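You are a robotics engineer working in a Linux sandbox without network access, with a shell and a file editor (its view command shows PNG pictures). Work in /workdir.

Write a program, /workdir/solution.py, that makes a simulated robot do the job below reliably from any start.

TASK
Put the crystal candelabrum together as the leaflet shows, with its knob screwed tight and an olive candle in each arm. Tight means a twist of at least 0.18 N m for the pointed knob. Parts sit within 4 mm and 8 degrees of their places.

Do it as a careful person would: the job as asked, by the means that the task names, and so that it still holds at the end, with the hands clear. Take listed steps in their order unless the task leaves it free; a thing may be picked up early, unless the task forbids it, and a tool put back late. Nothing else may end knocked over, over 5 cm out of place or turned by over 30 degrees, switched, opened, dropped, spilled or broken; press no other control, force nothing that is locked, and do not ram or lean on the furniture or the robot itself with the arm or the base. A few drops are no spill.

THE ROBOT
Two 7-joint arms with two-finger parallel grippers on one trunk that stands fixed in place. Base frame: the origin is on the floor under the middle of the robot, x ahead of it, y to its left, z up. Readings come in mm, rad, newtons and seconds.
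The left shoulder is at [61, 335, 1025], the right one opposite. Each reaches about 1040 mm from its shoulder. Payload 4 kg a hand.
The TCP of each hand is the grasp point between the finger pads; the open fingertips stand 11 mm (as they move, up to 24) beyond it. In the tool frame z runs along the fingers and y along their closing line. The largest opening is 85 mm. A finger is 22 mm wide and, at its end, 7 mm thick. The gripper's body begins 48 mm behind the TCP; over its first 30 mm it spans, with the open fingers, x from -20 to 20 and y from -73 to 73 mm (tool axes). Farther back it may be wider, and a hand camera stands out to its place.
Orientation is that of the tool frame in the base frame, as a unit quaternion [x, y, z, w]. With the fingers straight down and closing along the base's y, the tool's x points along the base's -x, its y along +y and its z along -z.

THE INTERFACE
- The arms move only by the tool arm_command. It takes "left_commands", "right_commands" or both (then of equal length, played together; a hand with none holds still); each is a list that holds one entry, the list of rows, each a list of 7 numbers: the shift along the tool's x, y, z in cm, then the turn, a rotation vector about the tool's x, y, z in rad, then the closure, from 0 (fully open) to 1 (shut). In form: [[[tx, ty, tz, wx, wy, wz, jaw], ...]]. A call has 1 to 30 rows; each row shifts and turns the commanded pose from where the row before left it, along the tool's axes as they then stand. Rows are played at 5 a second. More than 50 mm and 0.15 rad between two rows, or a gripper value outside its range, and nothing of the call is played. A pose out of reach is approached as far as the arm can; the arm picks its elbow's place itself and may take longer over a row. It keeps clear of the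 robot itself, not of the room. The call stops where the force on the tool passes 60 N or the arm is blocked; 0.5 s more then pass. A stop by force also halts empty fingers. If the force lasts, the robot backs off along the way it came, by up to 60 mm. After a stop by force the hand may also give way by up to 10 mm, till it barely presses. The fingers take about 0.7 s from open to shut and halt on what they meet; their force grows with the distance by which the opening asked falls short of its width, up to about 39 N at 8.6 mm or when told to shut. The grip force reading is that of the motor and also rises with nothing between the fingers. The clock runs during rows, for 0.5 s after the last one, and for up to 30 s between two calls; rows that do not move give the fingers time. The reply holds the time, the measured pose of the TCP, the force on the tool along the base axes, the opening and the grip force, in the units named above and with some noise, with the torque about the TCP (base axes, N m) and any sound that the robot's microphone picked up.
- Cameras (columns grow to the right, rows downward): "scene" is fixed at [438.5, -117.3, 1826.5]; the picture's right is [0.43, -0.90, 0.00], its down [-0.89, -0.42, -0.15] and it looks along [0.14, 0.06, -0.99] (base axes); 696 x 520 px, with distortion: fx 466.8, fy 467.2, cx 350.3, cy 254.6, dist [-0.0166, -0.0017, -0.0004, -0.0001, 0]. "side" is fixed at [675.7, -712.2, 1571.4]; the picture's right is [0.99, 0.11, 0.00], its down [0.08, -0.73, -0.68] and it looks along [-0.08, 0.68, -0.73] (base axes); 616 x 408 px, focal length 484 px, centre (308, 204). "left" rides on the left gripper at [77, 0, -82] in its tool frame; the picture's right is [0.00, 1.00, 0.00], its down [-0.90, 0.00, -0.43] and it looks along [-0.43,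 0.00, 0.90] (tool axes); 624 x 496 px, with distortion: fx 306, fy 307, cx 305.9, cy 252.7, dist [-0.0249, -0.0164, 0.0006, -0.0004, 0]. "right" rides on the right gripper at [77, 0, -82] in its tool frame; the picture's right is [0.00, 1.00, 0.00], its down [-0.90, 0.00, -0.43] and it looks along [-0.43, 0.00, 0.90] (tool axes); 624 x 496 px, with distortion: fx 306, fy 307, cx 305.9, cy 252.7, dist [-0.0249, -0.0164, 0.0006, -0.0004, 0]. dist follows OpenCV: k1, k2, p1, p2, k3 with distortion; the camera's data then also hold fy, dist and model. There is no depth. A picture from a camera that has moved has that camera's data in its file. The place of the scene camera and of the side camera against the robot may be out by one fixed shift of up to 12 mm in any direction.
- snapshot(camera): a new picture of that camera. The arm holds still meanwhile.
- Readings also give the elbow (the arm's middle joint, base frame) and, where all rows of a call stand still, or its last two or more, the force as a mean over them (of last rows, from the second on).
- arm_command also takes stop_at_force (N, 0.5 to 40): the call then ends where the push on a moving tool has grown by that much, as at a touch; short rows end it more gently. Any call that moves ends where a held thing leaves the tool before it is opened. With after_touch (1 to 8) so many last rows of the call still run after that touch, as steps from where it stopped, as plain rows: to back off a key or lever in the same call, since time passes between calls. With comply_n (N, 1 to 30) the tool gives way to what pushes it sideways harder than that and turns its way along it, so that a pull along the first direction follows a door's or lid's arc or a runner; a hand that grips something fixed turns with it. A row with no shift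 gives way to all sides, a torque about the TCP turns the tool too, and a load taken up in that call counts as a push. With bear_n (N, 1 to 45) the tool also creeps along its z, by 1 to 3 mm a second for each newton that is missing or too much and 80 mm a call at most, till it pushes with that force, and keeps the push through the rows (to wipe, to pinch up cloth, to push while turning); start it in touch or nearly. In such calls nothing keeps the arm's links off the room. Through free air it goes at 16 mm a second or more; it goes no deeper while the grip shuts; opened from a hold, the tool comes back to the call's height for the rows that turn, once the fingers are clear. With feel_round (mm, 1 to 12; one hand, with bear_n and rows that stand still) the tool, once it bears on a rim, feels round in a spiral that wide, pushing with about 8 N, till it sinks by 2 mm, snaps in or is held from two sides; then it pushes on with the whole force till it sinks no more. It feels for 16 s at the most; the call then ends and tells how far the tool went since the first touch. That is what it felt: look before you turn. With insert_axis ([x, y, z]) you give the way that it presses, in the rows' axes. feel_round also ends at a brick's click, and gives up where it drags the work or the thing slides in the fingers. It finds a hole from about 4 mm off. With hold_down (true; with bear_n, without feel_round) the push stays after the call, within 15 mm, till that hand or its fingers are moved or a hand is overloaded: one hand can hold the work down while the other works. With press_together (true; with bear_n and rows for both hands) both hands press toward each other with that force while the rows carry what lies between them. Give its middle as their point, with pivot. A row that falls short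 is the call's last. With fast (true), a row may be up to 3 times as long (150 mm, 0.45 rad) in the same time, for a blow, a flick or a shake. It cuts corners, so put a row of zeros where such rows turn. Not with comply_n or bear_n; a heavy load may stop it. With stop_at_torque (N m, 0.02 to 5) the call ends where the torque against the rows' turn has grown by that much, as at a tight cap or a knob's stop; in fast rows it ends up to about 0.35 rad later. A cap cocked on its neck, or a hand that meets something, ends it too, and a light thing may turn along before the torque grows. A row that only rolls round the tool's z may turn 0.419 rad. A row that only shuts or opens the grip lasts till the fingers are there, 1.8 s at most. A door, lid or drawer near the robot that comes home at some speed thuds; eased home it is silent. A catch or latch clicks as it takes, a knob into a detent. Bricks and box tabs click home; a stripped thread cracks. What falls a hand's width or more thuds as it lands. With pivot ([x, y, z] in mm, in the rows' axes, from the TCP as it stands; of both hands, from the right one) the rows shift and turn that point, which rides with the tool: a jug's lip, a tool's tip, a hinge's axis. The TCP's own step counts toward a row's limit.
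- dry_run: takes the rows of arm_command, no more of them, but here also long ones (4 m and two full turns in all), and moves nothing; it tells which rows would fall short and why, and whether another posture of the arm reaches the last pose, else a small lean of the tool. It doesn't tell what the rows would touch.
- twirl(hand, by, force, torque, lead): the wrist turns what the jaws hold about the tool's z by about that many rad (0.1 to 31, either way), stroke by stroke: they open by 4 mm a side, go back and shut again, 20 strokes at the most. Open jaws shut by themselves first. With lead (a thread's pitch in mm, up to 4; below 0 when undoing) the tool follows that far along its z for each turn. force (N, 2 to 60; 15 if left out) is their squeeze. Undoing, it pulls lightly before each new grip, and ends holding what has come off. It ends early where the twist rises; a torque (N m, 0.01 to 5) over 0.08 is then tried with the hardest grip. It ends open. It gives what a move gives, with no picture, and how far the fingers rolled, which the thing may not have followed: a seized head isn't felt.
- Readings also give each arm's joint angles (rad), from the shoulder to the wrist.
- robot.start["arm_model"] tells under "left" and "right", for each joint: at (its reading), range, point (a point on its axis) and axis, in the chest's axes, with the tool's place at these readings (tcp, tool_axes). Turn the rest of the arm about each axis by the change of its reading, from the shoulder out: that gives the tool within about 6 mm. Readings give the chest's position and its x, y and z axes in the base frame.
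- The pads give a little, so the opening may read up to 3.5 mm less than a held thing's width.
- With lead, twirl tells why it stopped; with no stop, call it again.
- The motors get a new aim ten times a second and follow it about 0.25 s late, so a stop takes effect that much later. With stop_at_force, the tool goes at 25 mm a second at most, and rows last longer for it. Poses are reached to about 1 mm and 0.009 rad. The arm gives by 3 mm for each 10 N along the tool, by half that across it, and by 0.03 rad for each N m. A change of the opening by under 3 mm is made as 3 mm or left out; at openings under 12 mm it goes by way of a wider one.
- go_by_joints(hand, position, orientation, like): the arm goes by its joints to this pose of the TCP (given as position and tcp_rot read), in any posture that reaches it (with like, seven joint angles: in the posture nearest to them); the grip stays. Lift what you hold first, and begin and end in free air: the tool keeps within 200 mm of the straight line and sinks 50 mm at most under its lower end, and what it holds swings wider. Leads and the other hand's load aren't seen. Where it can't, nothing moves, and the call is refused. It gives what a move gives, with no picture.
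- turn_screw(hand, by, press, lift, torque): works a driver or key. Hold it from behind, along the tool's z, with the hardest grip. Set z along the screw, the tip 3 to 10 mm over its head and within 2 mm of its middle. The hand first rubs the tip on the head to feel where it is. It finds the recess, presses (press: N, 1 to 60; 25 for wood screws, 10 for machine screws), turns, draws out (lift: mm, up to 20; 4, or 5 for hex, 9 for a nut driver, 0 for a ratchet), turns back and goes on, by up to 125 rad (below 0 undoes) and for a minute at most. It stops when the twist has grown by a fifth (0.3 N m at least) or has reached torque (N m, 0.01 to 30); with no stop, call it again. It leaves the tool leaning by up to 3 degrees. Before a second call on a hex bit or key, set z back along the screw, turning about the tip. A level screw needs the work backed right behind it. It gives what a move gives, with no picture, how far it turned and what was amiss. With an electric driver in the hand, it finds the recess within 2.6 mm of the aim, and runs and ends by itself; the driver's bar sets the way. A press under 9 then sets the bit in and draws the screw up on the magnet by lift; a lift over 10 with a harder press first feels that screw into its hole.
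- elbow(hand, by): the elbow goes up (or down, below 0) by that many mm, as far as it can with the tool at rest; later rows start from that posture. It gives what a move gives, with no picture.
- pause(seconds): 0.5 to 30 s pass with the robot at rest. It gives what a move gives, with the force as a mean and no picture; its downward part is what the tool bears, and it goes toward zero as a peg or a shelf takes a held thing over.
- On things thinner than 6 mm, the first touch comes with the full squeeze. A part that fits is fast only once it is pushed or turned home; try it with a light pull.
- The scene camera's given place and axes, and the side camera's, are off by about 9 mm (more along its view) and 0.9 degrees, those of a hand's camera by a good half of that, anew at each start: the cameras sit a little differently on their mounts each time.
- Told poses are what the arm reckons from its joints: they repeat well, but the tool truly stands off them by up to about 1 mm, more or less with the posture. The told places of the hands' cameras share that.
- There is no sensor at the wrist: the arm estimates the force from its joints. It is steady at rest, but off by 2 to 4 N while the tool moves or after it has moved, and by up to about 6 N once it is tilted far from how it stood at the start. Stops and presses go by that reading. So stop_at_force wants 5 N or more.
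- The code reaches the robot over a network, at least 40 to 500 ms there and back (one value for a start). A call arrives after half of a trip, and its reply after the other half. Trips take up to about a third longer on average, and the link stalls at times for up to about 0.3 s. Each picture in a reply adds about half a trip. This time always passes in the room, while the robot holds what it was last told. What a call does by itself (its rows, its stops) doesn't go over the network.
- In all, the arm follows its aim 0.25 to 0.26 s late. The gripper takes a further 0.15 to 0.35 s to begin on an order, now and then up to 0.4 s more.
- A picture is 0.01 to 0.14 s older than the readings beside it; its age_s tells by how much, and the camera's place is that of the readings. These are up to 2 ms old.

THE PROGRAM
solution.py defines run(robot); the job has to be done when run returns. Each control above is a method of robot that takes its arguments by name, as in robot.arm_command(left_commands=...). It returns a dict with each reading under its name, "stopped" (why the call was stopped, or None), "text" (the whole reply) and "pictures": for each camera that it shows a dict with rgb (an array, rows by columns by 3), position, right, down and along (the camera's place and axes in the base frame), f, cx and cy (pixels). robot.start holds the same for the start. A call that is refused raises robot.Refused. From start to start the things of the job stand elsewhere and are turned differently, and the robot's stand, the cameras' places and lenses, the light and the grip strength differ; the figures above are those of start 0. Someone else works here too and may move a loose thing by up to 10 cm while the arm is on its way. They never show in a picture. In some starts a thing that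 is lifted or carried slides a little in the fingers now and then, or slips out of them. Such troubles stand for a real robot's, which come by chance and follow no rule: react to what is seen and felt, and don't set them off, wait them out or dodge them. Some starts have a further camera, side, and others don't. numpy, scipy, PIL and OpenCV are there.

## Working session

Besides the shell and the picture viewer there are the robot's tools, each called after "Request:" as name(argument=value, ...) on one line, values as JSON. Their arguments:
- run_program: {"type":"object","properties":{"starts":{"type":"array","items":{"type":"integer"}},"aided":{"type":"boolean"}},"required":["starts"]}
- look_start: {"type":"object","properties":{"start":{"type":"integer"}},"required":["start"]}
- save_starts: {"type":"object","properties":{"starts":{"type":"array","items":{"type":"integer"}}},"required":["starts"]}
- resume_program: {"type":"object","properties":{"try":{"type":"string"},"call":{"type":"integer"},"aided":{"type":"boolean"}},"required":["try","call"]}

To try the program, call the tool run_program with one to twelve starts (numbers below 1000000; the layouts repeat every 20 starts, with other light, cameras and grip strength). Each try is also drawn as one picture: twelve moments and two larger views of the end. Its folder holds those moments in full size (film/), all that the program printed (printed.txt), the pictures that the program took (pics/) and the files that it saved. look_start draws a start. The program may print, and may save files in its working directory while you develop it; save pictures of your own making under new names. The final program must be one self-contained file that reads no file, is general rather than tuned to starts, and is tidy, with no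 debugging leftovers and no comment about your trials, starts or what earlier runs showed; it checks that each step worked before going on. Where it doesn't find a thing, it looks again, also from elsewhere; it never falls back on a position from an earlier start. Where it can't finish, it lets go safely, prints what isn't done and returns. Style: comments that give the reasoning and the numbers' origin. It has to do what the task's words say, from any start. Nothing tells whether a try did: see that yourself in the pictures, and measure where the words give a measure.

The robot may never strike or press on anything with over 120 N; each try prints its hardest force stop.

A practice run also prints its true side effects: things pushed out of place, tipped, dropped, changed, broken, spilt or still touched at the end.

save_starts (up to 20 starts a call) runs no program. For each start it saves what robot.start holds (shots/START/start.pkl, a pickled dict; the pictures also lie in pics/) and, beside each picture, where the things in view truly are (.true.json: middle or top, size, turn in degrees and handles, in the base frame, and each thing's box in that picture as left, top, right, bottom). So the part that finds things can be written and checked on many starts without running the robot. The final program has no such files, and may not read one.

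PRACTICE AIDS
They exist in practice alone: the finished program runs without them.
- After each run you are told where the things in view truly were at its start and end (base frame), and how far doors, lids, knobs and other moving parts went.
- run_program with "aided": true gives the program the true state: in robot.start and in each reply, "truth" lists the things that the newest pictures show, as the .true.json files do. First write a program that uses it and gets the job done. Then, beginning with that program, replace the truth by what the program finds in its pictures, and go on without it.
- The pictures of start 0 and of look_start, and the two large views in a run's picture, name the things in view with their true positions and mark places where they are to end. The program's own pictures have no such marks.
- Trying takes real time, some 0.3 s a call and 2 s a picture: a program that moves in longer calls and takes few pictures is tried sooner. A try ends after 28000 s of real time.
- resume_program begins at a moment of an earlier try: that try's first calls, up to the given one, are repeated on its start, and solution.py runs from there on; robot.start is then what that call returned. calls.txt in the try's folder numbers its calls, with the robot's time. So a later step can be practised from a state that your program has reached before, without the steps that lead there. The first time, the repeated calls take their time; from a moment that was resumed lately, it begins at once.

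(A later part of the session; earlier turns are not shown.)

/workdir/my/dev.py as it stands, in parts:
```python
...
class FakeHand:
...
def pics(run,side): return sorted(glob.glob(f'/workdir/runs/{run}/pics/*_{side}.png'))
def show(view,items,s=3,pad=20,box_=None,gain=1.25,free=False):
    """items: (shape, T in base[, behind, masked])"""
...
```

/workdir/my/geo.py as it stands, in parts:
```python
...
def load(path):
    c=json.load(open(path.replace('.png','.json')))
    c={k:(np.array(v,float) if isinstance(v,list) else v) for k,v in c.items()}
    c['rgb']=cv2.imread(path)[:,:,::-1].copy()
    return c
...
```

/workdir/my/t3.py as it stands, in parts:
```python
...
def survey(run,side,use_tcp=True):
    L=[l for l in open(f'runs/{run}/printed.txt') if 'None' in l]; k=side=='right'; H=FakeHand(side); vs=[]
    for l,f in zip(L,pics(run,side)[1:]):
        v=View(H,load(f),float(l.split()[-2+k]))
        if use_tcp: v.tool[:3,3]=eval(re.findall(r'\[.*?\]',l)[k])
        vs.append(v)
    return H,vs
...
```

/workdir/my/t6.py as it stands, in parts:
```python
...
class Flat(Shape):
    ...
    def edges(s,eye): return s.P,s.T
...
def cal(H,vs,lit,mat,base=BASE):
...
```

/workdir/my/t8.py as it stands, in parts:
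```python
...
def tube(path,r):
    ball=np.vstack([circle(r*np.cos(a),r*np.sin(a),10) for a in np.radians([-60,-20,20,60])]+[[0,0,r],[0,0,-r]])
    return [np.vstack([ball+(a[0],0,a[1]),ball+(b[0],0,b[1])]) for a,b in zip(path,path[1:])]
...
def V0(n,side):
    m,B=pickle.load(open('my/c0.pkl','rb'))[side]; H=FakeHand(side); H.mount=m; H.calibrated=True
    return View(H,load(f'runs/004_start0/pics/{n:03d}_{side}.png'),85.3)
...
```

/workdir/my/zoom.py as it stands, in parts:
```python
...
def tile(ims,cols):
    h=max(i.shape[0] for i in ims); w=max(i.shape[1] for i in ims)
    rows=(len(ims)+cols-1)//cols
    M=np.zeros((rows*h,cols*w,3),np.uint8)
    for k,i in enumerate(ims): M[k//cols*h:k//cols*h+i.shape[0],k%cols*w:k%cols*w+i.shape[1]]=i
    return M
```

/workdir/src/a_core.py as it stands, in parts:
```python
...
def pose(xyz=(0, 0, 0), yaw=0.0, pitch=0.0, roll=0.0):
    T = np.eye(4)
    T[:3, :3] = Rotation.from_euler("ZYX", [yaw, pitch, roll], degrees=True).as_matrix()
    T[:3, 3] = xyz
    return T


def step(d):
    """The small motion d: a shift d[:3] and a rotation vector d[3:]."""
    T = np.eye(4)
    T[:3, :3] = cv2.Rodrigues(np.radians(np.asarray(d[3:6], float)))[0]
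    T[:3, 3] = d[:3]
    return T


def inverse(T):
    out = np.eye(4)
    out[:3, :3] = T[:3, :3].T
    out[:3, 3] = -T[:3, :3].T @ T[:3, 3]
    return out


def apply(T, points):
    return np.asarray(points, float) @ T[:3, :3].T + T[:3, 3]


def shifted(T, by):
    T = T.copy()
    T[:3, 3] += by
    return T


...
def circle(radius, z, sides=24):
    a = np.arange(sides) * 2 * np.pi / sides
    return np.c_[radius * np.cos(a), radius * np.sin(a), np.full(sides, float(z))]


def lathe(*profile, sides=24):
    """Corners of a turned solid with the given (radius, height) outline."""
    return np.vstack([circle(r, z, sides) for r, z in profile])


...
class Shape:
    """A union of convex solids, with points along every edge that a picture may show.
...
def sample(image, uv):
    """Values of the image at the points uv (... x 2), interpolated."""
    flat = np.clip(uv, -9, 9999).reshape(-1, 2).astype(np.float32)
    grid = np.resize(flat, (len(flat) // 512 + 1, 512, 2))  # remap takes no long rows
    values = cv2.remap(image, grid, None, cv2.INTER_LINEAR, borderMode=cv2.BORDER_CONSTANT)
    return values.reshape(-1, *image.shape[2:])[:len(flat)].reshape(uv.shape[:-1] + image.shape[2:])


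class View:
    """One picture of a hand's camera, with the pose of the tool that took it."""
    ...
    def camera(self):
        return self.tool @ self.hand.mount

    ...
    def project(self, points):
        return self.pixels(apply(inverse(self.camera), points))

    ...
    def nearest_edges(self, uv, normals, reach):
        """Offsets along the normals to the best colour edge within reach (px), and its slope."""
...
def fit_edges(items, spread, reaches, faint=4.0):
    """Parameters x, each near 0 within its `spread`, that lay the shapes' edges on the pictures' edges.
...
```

View /workdir/my/a.png

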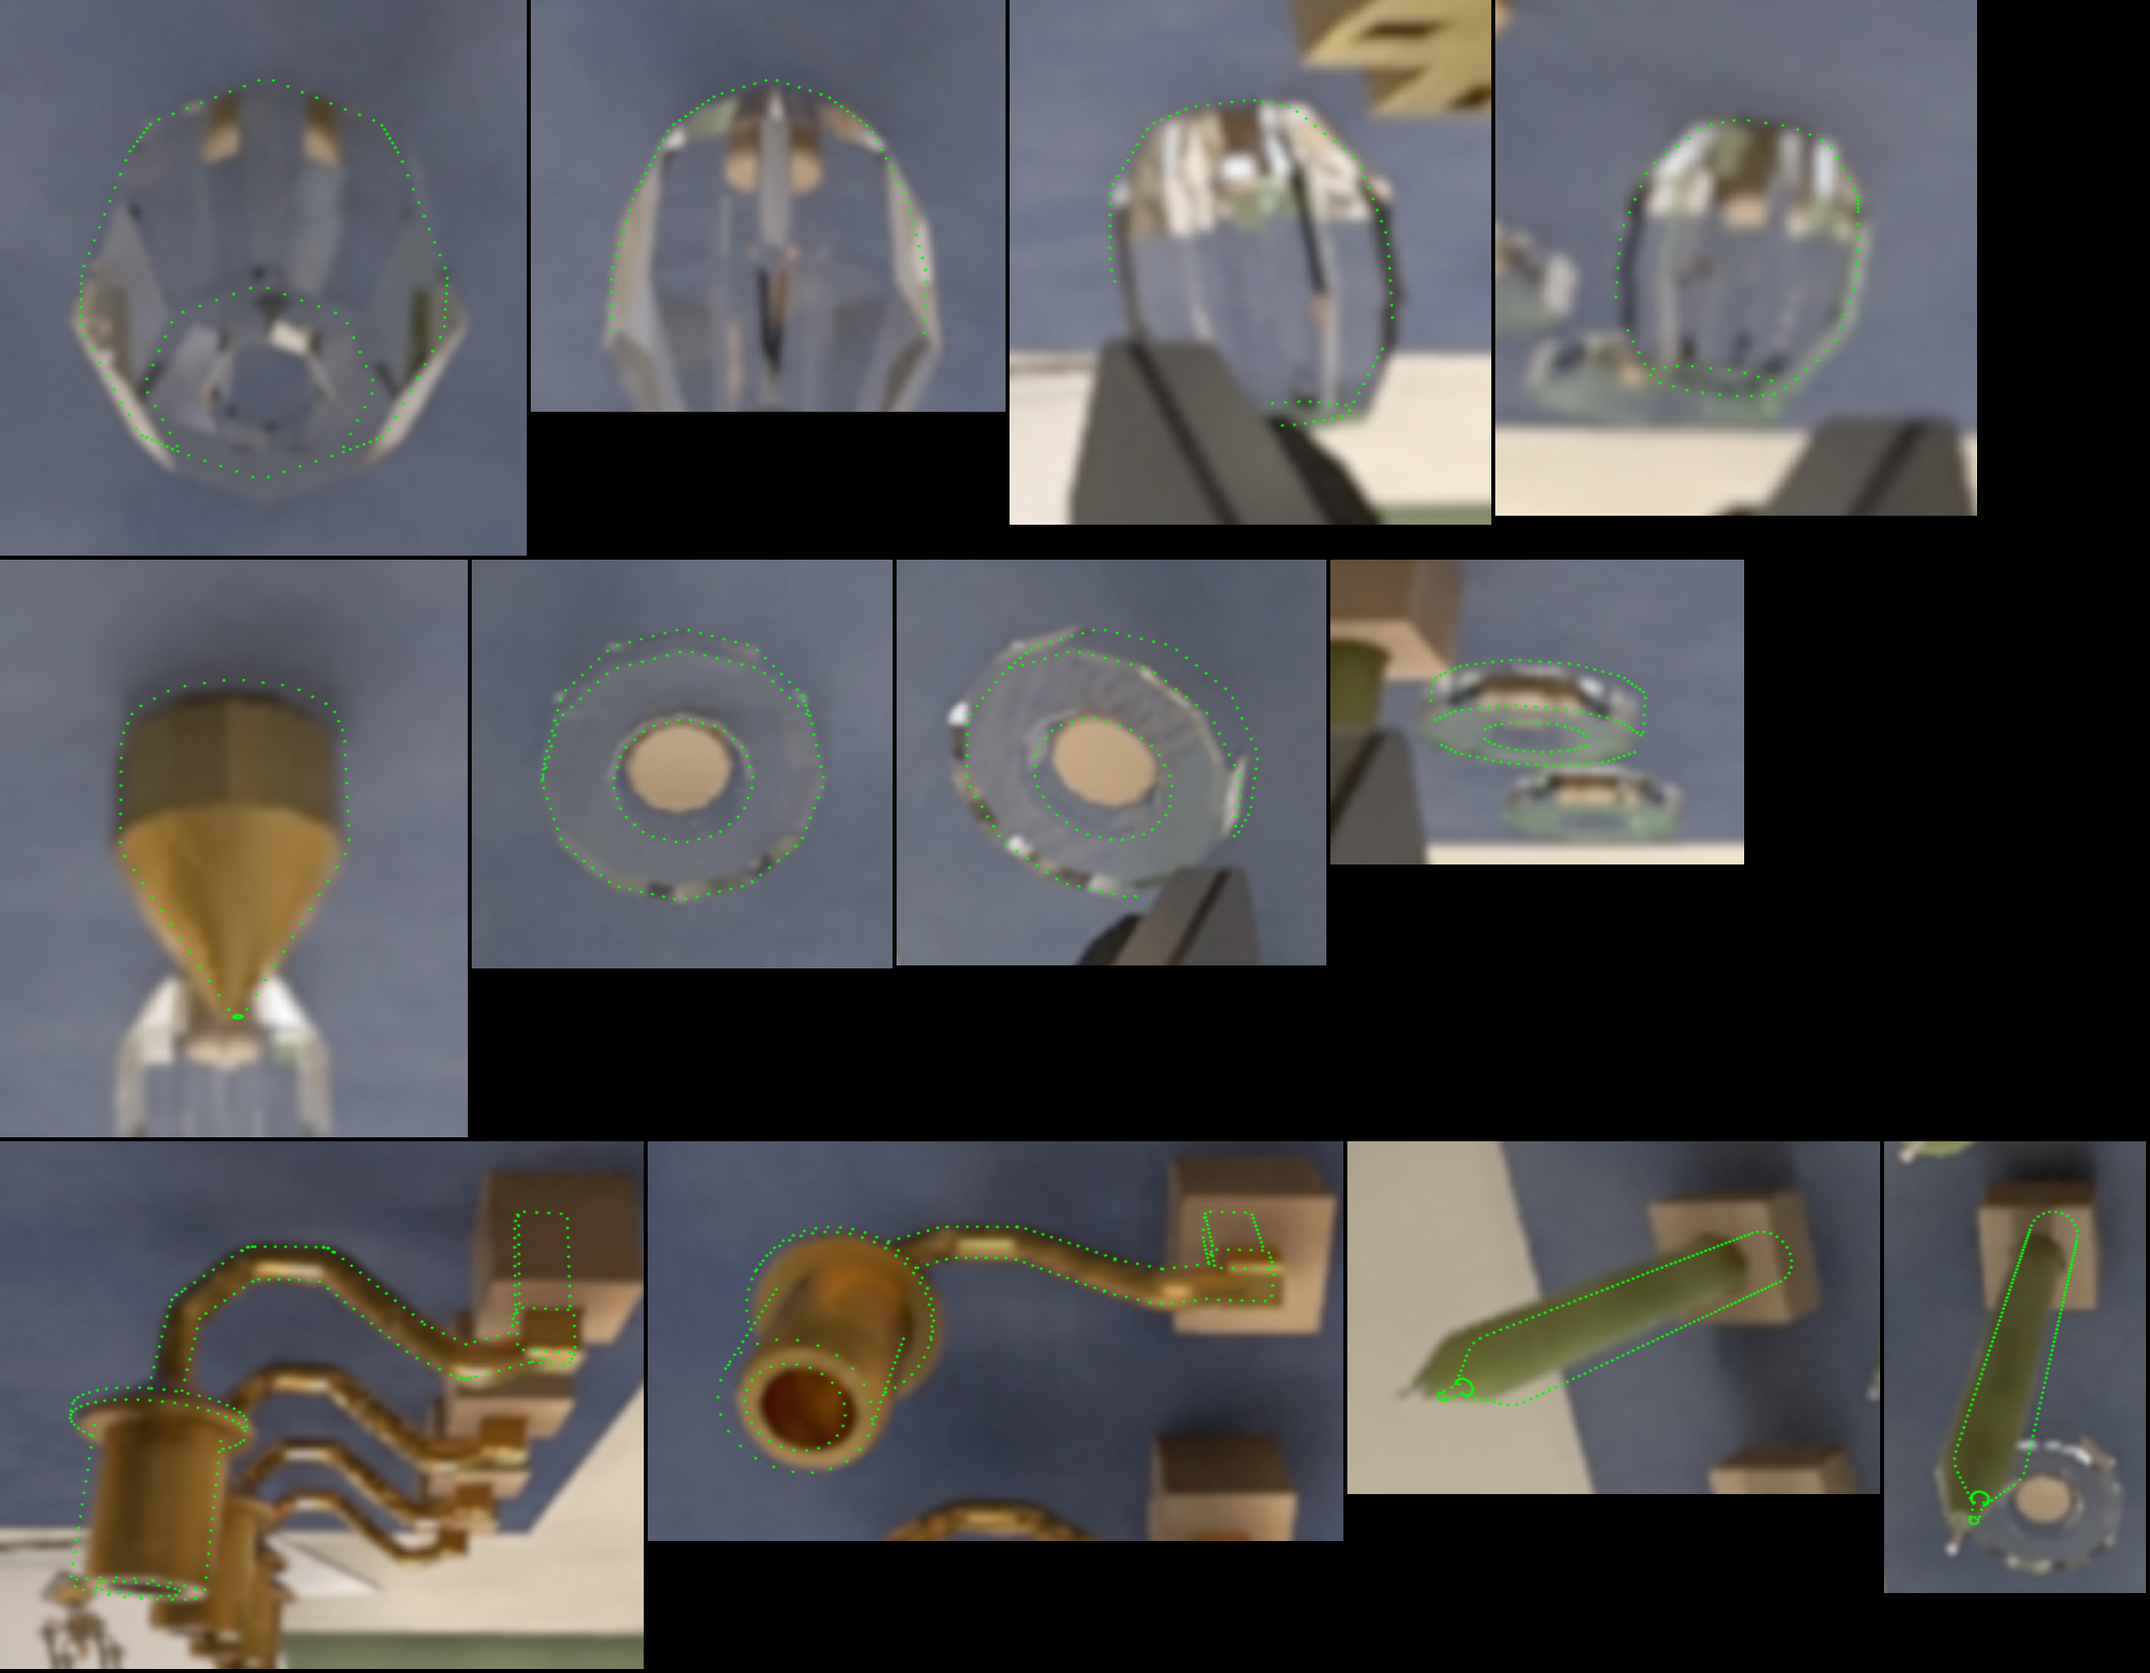

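```bash
cd /workdir && cat > my/data.py <<'EOF'
from t8 import *
def views013(run,side):
    fs=pics(run,side)[1:]; H=FakeHand(side); k=side=='right'
    names=(('large','ring'),('arm','small'),('arm2','knob'),('hub','candle')); opens=((66.4,66.4),(42.3,52.3),(42.3,46),(76,36)); shut=((44.4,0),(20.8,30.4),(20.8,26.3),(58,12.8))
    tags=[('s1',85.1),('s2',85.1)]
    extra=len(fs)-14-2*k
    for j in range(4):
        tags+=[('pre '+names[j][k],opens[j][k])]*(1+(extra if j==3 else 0))+[('lift '+names[j][k],shut[j][k]),('carry '+names[j][k],shut[j][k])]
    if k: tags+=[('over candle',12.8),('touch candle',12.8)]
    vs=[]
    for f,(t,g) in zip(fs,tags):
        v=View(H,load(f),g); v.tag=t; v.file=f; vs.append(v)
    return H,vs
def dataset(force=False):
    P='/workdir/my/mounts.pkl'; M=pickle.load(open(P,'rb')) if os.path.exists(P) and not force else {}; D={}
    for run in ['012_start%d'%i for i in (23,24,25)]+['013_start%d'%i for i in range(26,32)]:
        for side in ('left','right'):
            if run[2]=='2':
                H,vs=survey(run,side); use=vs; lit=(1,2,3,5)
                for i,v in enumerate(vs): v.tag='v%d'%i
            else: H,vs=views013(run,side); use=[v for v in vs if v.tag[0] in 'sp' or v.tag.startswith('carry')]; lit=(0,1)
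            if (run,side) not in M:
                x,s=cal(H,use,lit,False); M[run,side]=H.mount,pose((605,-10,745))@step([*x[6:9],0,0,x[9]]); print(run,side,x[:10],round(s,2))
            H.mount,H.base=M[run,side]; H.calibrated=True
            for v in vs: v.__dict__.pop('free',None); v.run=run
            D[run,side]=vs
    pickle.dump(M,open(P,'wb')); return D
if __name__=='__main__': dataset(True)
EOF
python3 my/data.py
cat > my/t9.py <<'EOF'
from data import *
D=dataset(); 
V4=[V0(n,'left') for n in (18,20,24,26,30,32,34)]+[V0(n,'right') for n in (39,42,45,49)]
for v in V4: v.hand.base=pickle.load(open('my/c0.pkl','rb'))[v.hand.side][1]
allv=V4+[v for k,vs in D.items() for v in vs if v.tag[0] in 'vs' or (v.tag[:3]=='pre' and (k[1]=='left' and v.tag[4:] in('large','arm') or k[1]=='right' and v.tag[4:]=='ring'))]
def run(name,make,p,T0s,maxd,steps=None,behind=lambda T:(),spread=(1.5,1.5,0.0,0,0,0)):
    p=np.array(p,float); obs=[]
    for v in allv:
        for T0 in T0s:
            T=shifted(T0,v.hand.base[:3,3]-(605,-10,745)); S=None
            c=apply(T,[0,0,10.]); uv=v.project(c)
            if np.linalg.norm(c-v.camera[:3,3])<maxd and sample(v.free,uv[None])[0]>.5 and 40<uv[0]<584 and uv[1]>40: obs.append([v,T])
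    obs=obs[:45]
    def score(p):
        S=make(p); sc=[]
        for v,T in obs:
            _,uv,n=v.edges(S,inverse(v.camera)@T,behind(T))
            if len(uv)>10: o,st=v.nearest_edges(uv,n,2); sc.append(np.mean(st**2/(st**2+9)*np.exp(-o**2/1.0)))
        return np.mean(sc)
    for it in range(4):
        S=make(p)
        for o in obs:
            v,T=o; x,s=fit_edges([(v,S,lambda x:inverse(v.camera)@T@step(x),behind(T),True)],spread,(4,3,2)); o[1]=T@step(x)
        best=score(p)
        for i in range(len(p)):
            for d in (1,-1):
                while True:
                    q=p.copy(); q[i]+=d*(steps[i] if steps else 1)*(1,.5,.3,.15)[it]; s=score(q)
                    if s>best: best,p=s,q
                    else: break
        print(name,len(obs),p,round(best,3),flush=True)
    S=make(p); obs.sort(key=lambda o:np.linalg.norm(o[0].camera[:3,3]-o[1][:3,3]))
    return [cv2.resize(im,None,fx=330/max(im.shape[:2]),fy=330/max(im.shape[:2])) for im in [show(v,[(S,T,behind(T))],4,10,gain=1.5) for v,T in obs[:12:2]]]
bead=lambda H:lambda p:Shape([lathe((p[0],0),(p[1],p[2]),(p[1],H-p[2]),(p[0],H),sides=8)])
BLOCK=Shape([box((-12.5,12.5),(-12.5,12.5),(0,22))])
ims=[]
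if 'a' in sys.argv[1]:
  ims+=run('large',bead(52),[15,24,15],[pose((670,125,745))],260)
  ims+=run('small',bead(36),[10,16.5,10],[pose((660,-135,745))],330)
  ims+=run('knob',lambda p:Shape([lathe((p[3],0),(p[0],2),(p[0],p[1]),(0.4,p[2]),sides=12)]),[13.5,15,36,13.5],[pose((575,-135,745))],300)
  ims+=run('ring',lambda p:Shape([lathe((p[0],0),(p[1],p[2]),(p[1],10),sides=12)],[circle(p[3],10,12)]),[17,24,7,12],[pose((x,y,745)) for x in (710,792) for y in (-220,-315)],260)
if 'b' in sys.argv[1]:
  ims+=run('candle',lambda p:Shape([lathe((p[0],22),(p[0],p[1]),(p[2],p[3])),lathe((0.7,p[3]),(0.7,p[4]),sides=8)]),[6.5,112,2,125,131],[pose((x,y,745)) for x in (560,625) for y in (-230,-310)],300,[.3,2,1,1,1],spread=(1.5,1.5,0,1,1,0))
  ims+=run('cup',lambda p:Shape([lathe((p[0],p[1]),(p[0],p[2]))+(p[6],0,0),lathe((p[3],p[1]-p[4]),(p[3],p[1]))+(p[6],0,0),box((-p[7],p[7]),(-p[8],p[8]),(19,p[9]))]+tube([(0,24.5),(14,29.2),(22,25.5),(40,11.4),(53,12),(64,21.5),(66,39)],3),[circle(p[5],p[2])+(p[6],0,0)]),[10.5,44,71,15,2,7,65,5,3,27],[pose((x,305,748.5),-90,2.7) for x in (565,627)],260,[.4,1,1,.5,.5,.4,.5,.5,.4,1],spread=(1.5,1.5,0,0,0,1))
cv2.imwrite('my/a.png' if 'a' in sys.argv[1] else 'my/b.png',tile(ims,6))
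EOF
(python3 my/t9.py a > my/a.txt 2>&1 &) ; timeout 500 python3 my/t9.py b; cat my/a.txt
```

```text
012_start23 left [ 1.61 -2.11 -3.61  0.33 -0.35 -0.36  1.24 -1.11  0.14 -0.09] 0.89
012_start23 right [-2.99 -4.19 -4.34 -0.11  0.06  0.3   1.19  0.95 -0.15 -0.09] 0.78
012_start24 left [  1.89   6.76 -11.33  -0.29   0.19   0.49  -0.16  -0.42  -0.35  -0.05] 0.82
012_start24 right [  1.1    3.76 -10.46  -0.24   0.53   0.32  -0.67   0.39  -0.22   0.05] 0.78
012_start25 left [ 1.4   2.19 -1.26 -0.38 -0.46 -0.05 -0.6  -0.87 -0.49 -0.05] 0.88
012_start25 right [ 0.88 -3.03 13.06 -0.2   0.21 -0.06 -0.01  1.11 -1.73 -0.09] 0.86
013_start26 left [-2.57 -1.95 -9.35  0.29 -0.19 -0.04  0.81  0.93 -0.08  0.03] 0.76
013_start26 right [ 0.21  3.24 -2.94  0.01  0.41 -0.12  1.35  2.04 -0.1   0.02] 0.76
013_start27 left [-3.52  0.49  2.05 -0.2   0.06  0.08  1.45  0.28 -2.71  0.19] 0.81
013_start27 right [-3.05  0.29 -1.04 -0.21 -0.04 -0.16 -1.04  1.53 -2.54  0.04] 0.78
013_start28 left [ 2.93  3.46 -2.62  0.18  0.46  0.17  0.62  0.39  0.38  0.09] 0.76
013_start28 right [-1.25  1.92 -1.48  0.14  0.92 -0.12 -0.6   1.09 -2.3   0.03] 0.76
013_start29 left [-4.72  2.05 -2.04  0.03  0.49  0.2   0.55 -0.6  -0.2   0.01] 0.8
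013_start29 right [-1.88 -0.12  3.46 -0.45 -0.07  0.13  0.19  0.78 -1.13 -0.01] 0.76
013_start30 left [-0.73 -1.47  2.19 -0.24  0.91 -0.18  0.41 -2.53 -2.41  0.08] 0.79
013_start30 right [ 0.44  2.57 -0.82 -0.08  0.58  0.12 -0.4  -1.59 -2.03 -0.1 ] 0.75
013_start31 left [ 0.07 -5.01  6.52 -0.38 -0.4  -0.22 -0.25 -0.12 -1.65  0.03] 0.8
013_start31 right [ 0.21  6.37 -6.39 -0.21 -0.09 -0.11 -1.08  1.52 -2.   -0.05] 0.8
candle 13 [  6.5 112.    0.  124.  131. ] 0.659
candle 13 [  6.5 113.    0.  123.5 131. ] 0.705
candle 13 [  6.5 113.    0.  123.8 131. ] 0.722
candle 13 [  6.5  113.     0.   123.8  131.15] 0.724
large 13 [15. 24. 15.] 0.625
large 13 [15. 24. 15.] 0.625
large 13 [15.  24.  14.7] 0.625
large 13 [15.  24.  14.7] 0.628
small 12 [10.  16.5 10. ] 0.579
small 12 [10.5 16.5 10.5] 0.588
small 12 [10.5 16.5 10.5] 0.612
small 12 [10.35 16.65 10.65] 0.622
knob 4 [13.5 16.  36.  13.5] 0.662
knob 4 [13.5 16.5 35.5 13.5] 0.663
knob 4 [13.5 15.9 35.8 13.5] 0.67
knob 4 [13.5  15.9  35.8  13.35] 0.672
ring 28 [16. 24.  9. 12.] 0.443
ring 28 [16.  24.   9.5 12. ] 0.468
ring 28 [16.6 24.   9.5 12.3] 0.481
ring 28 [16.6  24.15 10.1  12.3 ] 0.495Traceback (most recent call last):
  File "/workdir/my/t9.py", line 44, in <module>
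    ims+=run('cup',lambda p:Shape([lathe((p[0],p[1]),(p[0],p[2]))+(p[6],0,0),lathe((p[3],p[1]-p[4]),(p[3],p[1]))+(p[6],0,0),box((-p[7],p[7]),(-p[8],p[8]),(19,p[9]))]+tube([(0,24.5),(14,29.2),(22,25.5),(40,11.4),(53,12),(64,21.5),(66,39)],3),[circle(p[5],p[2])+(p[6],0,0)]),[10.5,44,71,15,2,7,65,5,3,27],[pose((x,305,748.5),-90,2.7) for x in (565,627)],260,[.4,1,1,.5,.5,.4,.5,.5,.4,1],spread=(1.5,1.5,0,0,0,1))
         ~~~^^^^^^^^^^^^^^^^^^^^^^^^^^^^^^^^^^^^^^^^^^^^^^^^^^^^^^^^^^^^^^^^^^^^^^^^^^^^^^^^^^^^^^^^^^^^^^^^^^^^^^^^^^^^^^^^^^^^^^^^^^^^^^^^^^^^^^^^^^^^^^^^^^^^^^^^^^^^^^^^^^^^^^^^^^^^^^^^^^^^^^^^^^^^^^^^^^^^^^^^^^^^^^^^^^^^^^^^^^^^^^^^^^^^^^^^^^^^^^^^^^^^^^^^^^^^^^^^^^^^^^^^^^^^^^^^^^^^^^^^^^^^^^^^^^^^^^^^^^^^^^^^^^^^^^^^^^^^^^^^^^^^^^^^^^^^^^^^^^^^^^^^^^^^^^^^^^^^^^^^^^^^^^^^^^^^^^^^^^^^^^^^^^^^^^^^^^^^^^
  File "/workdir/my/t9.py", line 28, in run
    q=p.copy(); q[i]+=d*(steps[i] if steps else 1)*(1,.5,.3,.15)[it]; s=score(q)
                                                                        ~~~~~^^^
  File "/workdir/my/t9.py", line 15, in score
    S=make(p); sc=[]
  File "/workdir/my/t9.py", line 44, in <lambda>
    ims+=run('cup',lambda p:Shape([lathe((p[0],p[1]),(p[0],p[2]))+(p[6],0,0),lathe((p[3],p[1]-p[4]),(p[3],p[1]))+(p[6],0,0),box((-p[7],p[7]),(-p[8],p[8]),(19,p[9]))]+tube([(0,24.5),(14,29.2),(22,25.5),(40,11.4),(53,12),(64,21.5),(66,39)],3),[circle(p[5],p[2])+(p[6],0,0)]),[10.5,44,71,15,2,7,65,5,3,27],[pose((x,305,748.5),-90,2.7) for x in (565,627)],260,[.4,1,1,.5,.5,.4,.5,.5,.4,1],spread=(1.5,1.5,0,0,0,1))
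                            ~~~~~^^^^^^^^^^^^^^^^^^^^^^^^^^^^^^^^^^^^^^^^^^^^^^^^^^^^^^^^^^^^^^^^^^^^^^^^^^^^^^^^^^^^^^^^^^^^^^^^^^^^^^^^^^^^^^^^^^^^^^^^^^^^^^^^^^^^^^^^^^^^^^^^^^^^^^^^^^^^^^^^^^^^^^^^^^^^^^^^^^^^^^^^^^^^^^^^^^^^^^^^^^^^^^^^^^^^^^^^^^^^^^^^^^^^^^^^^^^^^^^
  File "/workdir/src/a_core.py", line 87, in __init__
    hulls = [ConvexHull(s) for s in self.solids]
             ~~~~~~~~~~^^^
  File "scipy/spatial/_qhull.pyx", line 2492, in scipy.spatial._qhull.ConvexHull.__init__
  File "scipy/spatial/_qhull.pyx", line 356, in scipy.spatial._qhull._Qhull.__init__
scipy.spatial._qhull.QhullError: QH6154 Qhull precision error: Initial simplex is flat (facet 1 is coplanar with the interior point)

While executing:  | qhull i Qt
Options selected for Qhull 2020.2.r 2020/08/31:
  run-id 1267925677  incidence  Qtriangulate  _pre-merge  _zero-centrum
  _max-width 30  Error-roundoff 1.1e-13  _one-merge 7.8e-13
  _near-inside 3.9e-12  Visible-distance 2.2e-13  U-max-coplanar 2.2e-13
  Width-outside 4.4e-13  _wide-facet 1.3e-12  _maxoutside 8.9e-13

The input to qhull appears to be less than 3 dimensional, or a
computation has overflowed.

Qhull could not construct a clearly convex simplex from points:
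- p6(v4):    65    15    44
- p18(v3):    65   -15    44
- p0(v2):    80     0    44
- p12(v1):    50 1.8e-15    44

The center point is coplanar with a facet, or a vertex is coplanar
with a neighboring facet.  The maximum round off error for
computing distances is 1.1e-13.  The center point, facets and distances
to the center point are as follows:

center point       65 4.592e-16       44

facet p18 p0 p12 distance=    0
facet p6 p0 p12 distance=    0
facet p6 p18 p12 distance=    0
facet p6 p18 p0 distance=    0

These points either have a maximum or minimum x-coordinate, or
they maximize the determinant for k coordinates.  Trial points
are first selected from points that maximize a coordinate.

The min and max coordinates for each dimension are:
  0:        50        80  difference=   30
  1:       -15        15  difference=   30
  2:        44        44  difference=    0

If the input should be full dimensional, you have several options that
may determine an initial simplex:
  - use 'QJ'  to joggle the input and make it full dimensional
  - use 'QbB' to scale the points to the unit cube
  - use 'QR0' to randomly rotate the input for different maximum points
  - use 'Qs'  to search all points for the initial simplex
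  - use 'En'  to specify a maximum roundoff error less than 1.1e-13.
  - trace execution with 'T3' to see the determinant for each point.

If the input is lower dimensional:
  - use 'QJ' to joggle the input and make it full dimensional
  - use 'Qbk:0Bk:0' to delete coordinate k from the input.  You should
    pick the coordinate with the least range.  The hull will have the
    correct topology.
  - determine the flat containing the points, rotate the points
    into a coordinate plane, and delete the other coordinates.
  - add one or more points to make the input full dimensional.
```

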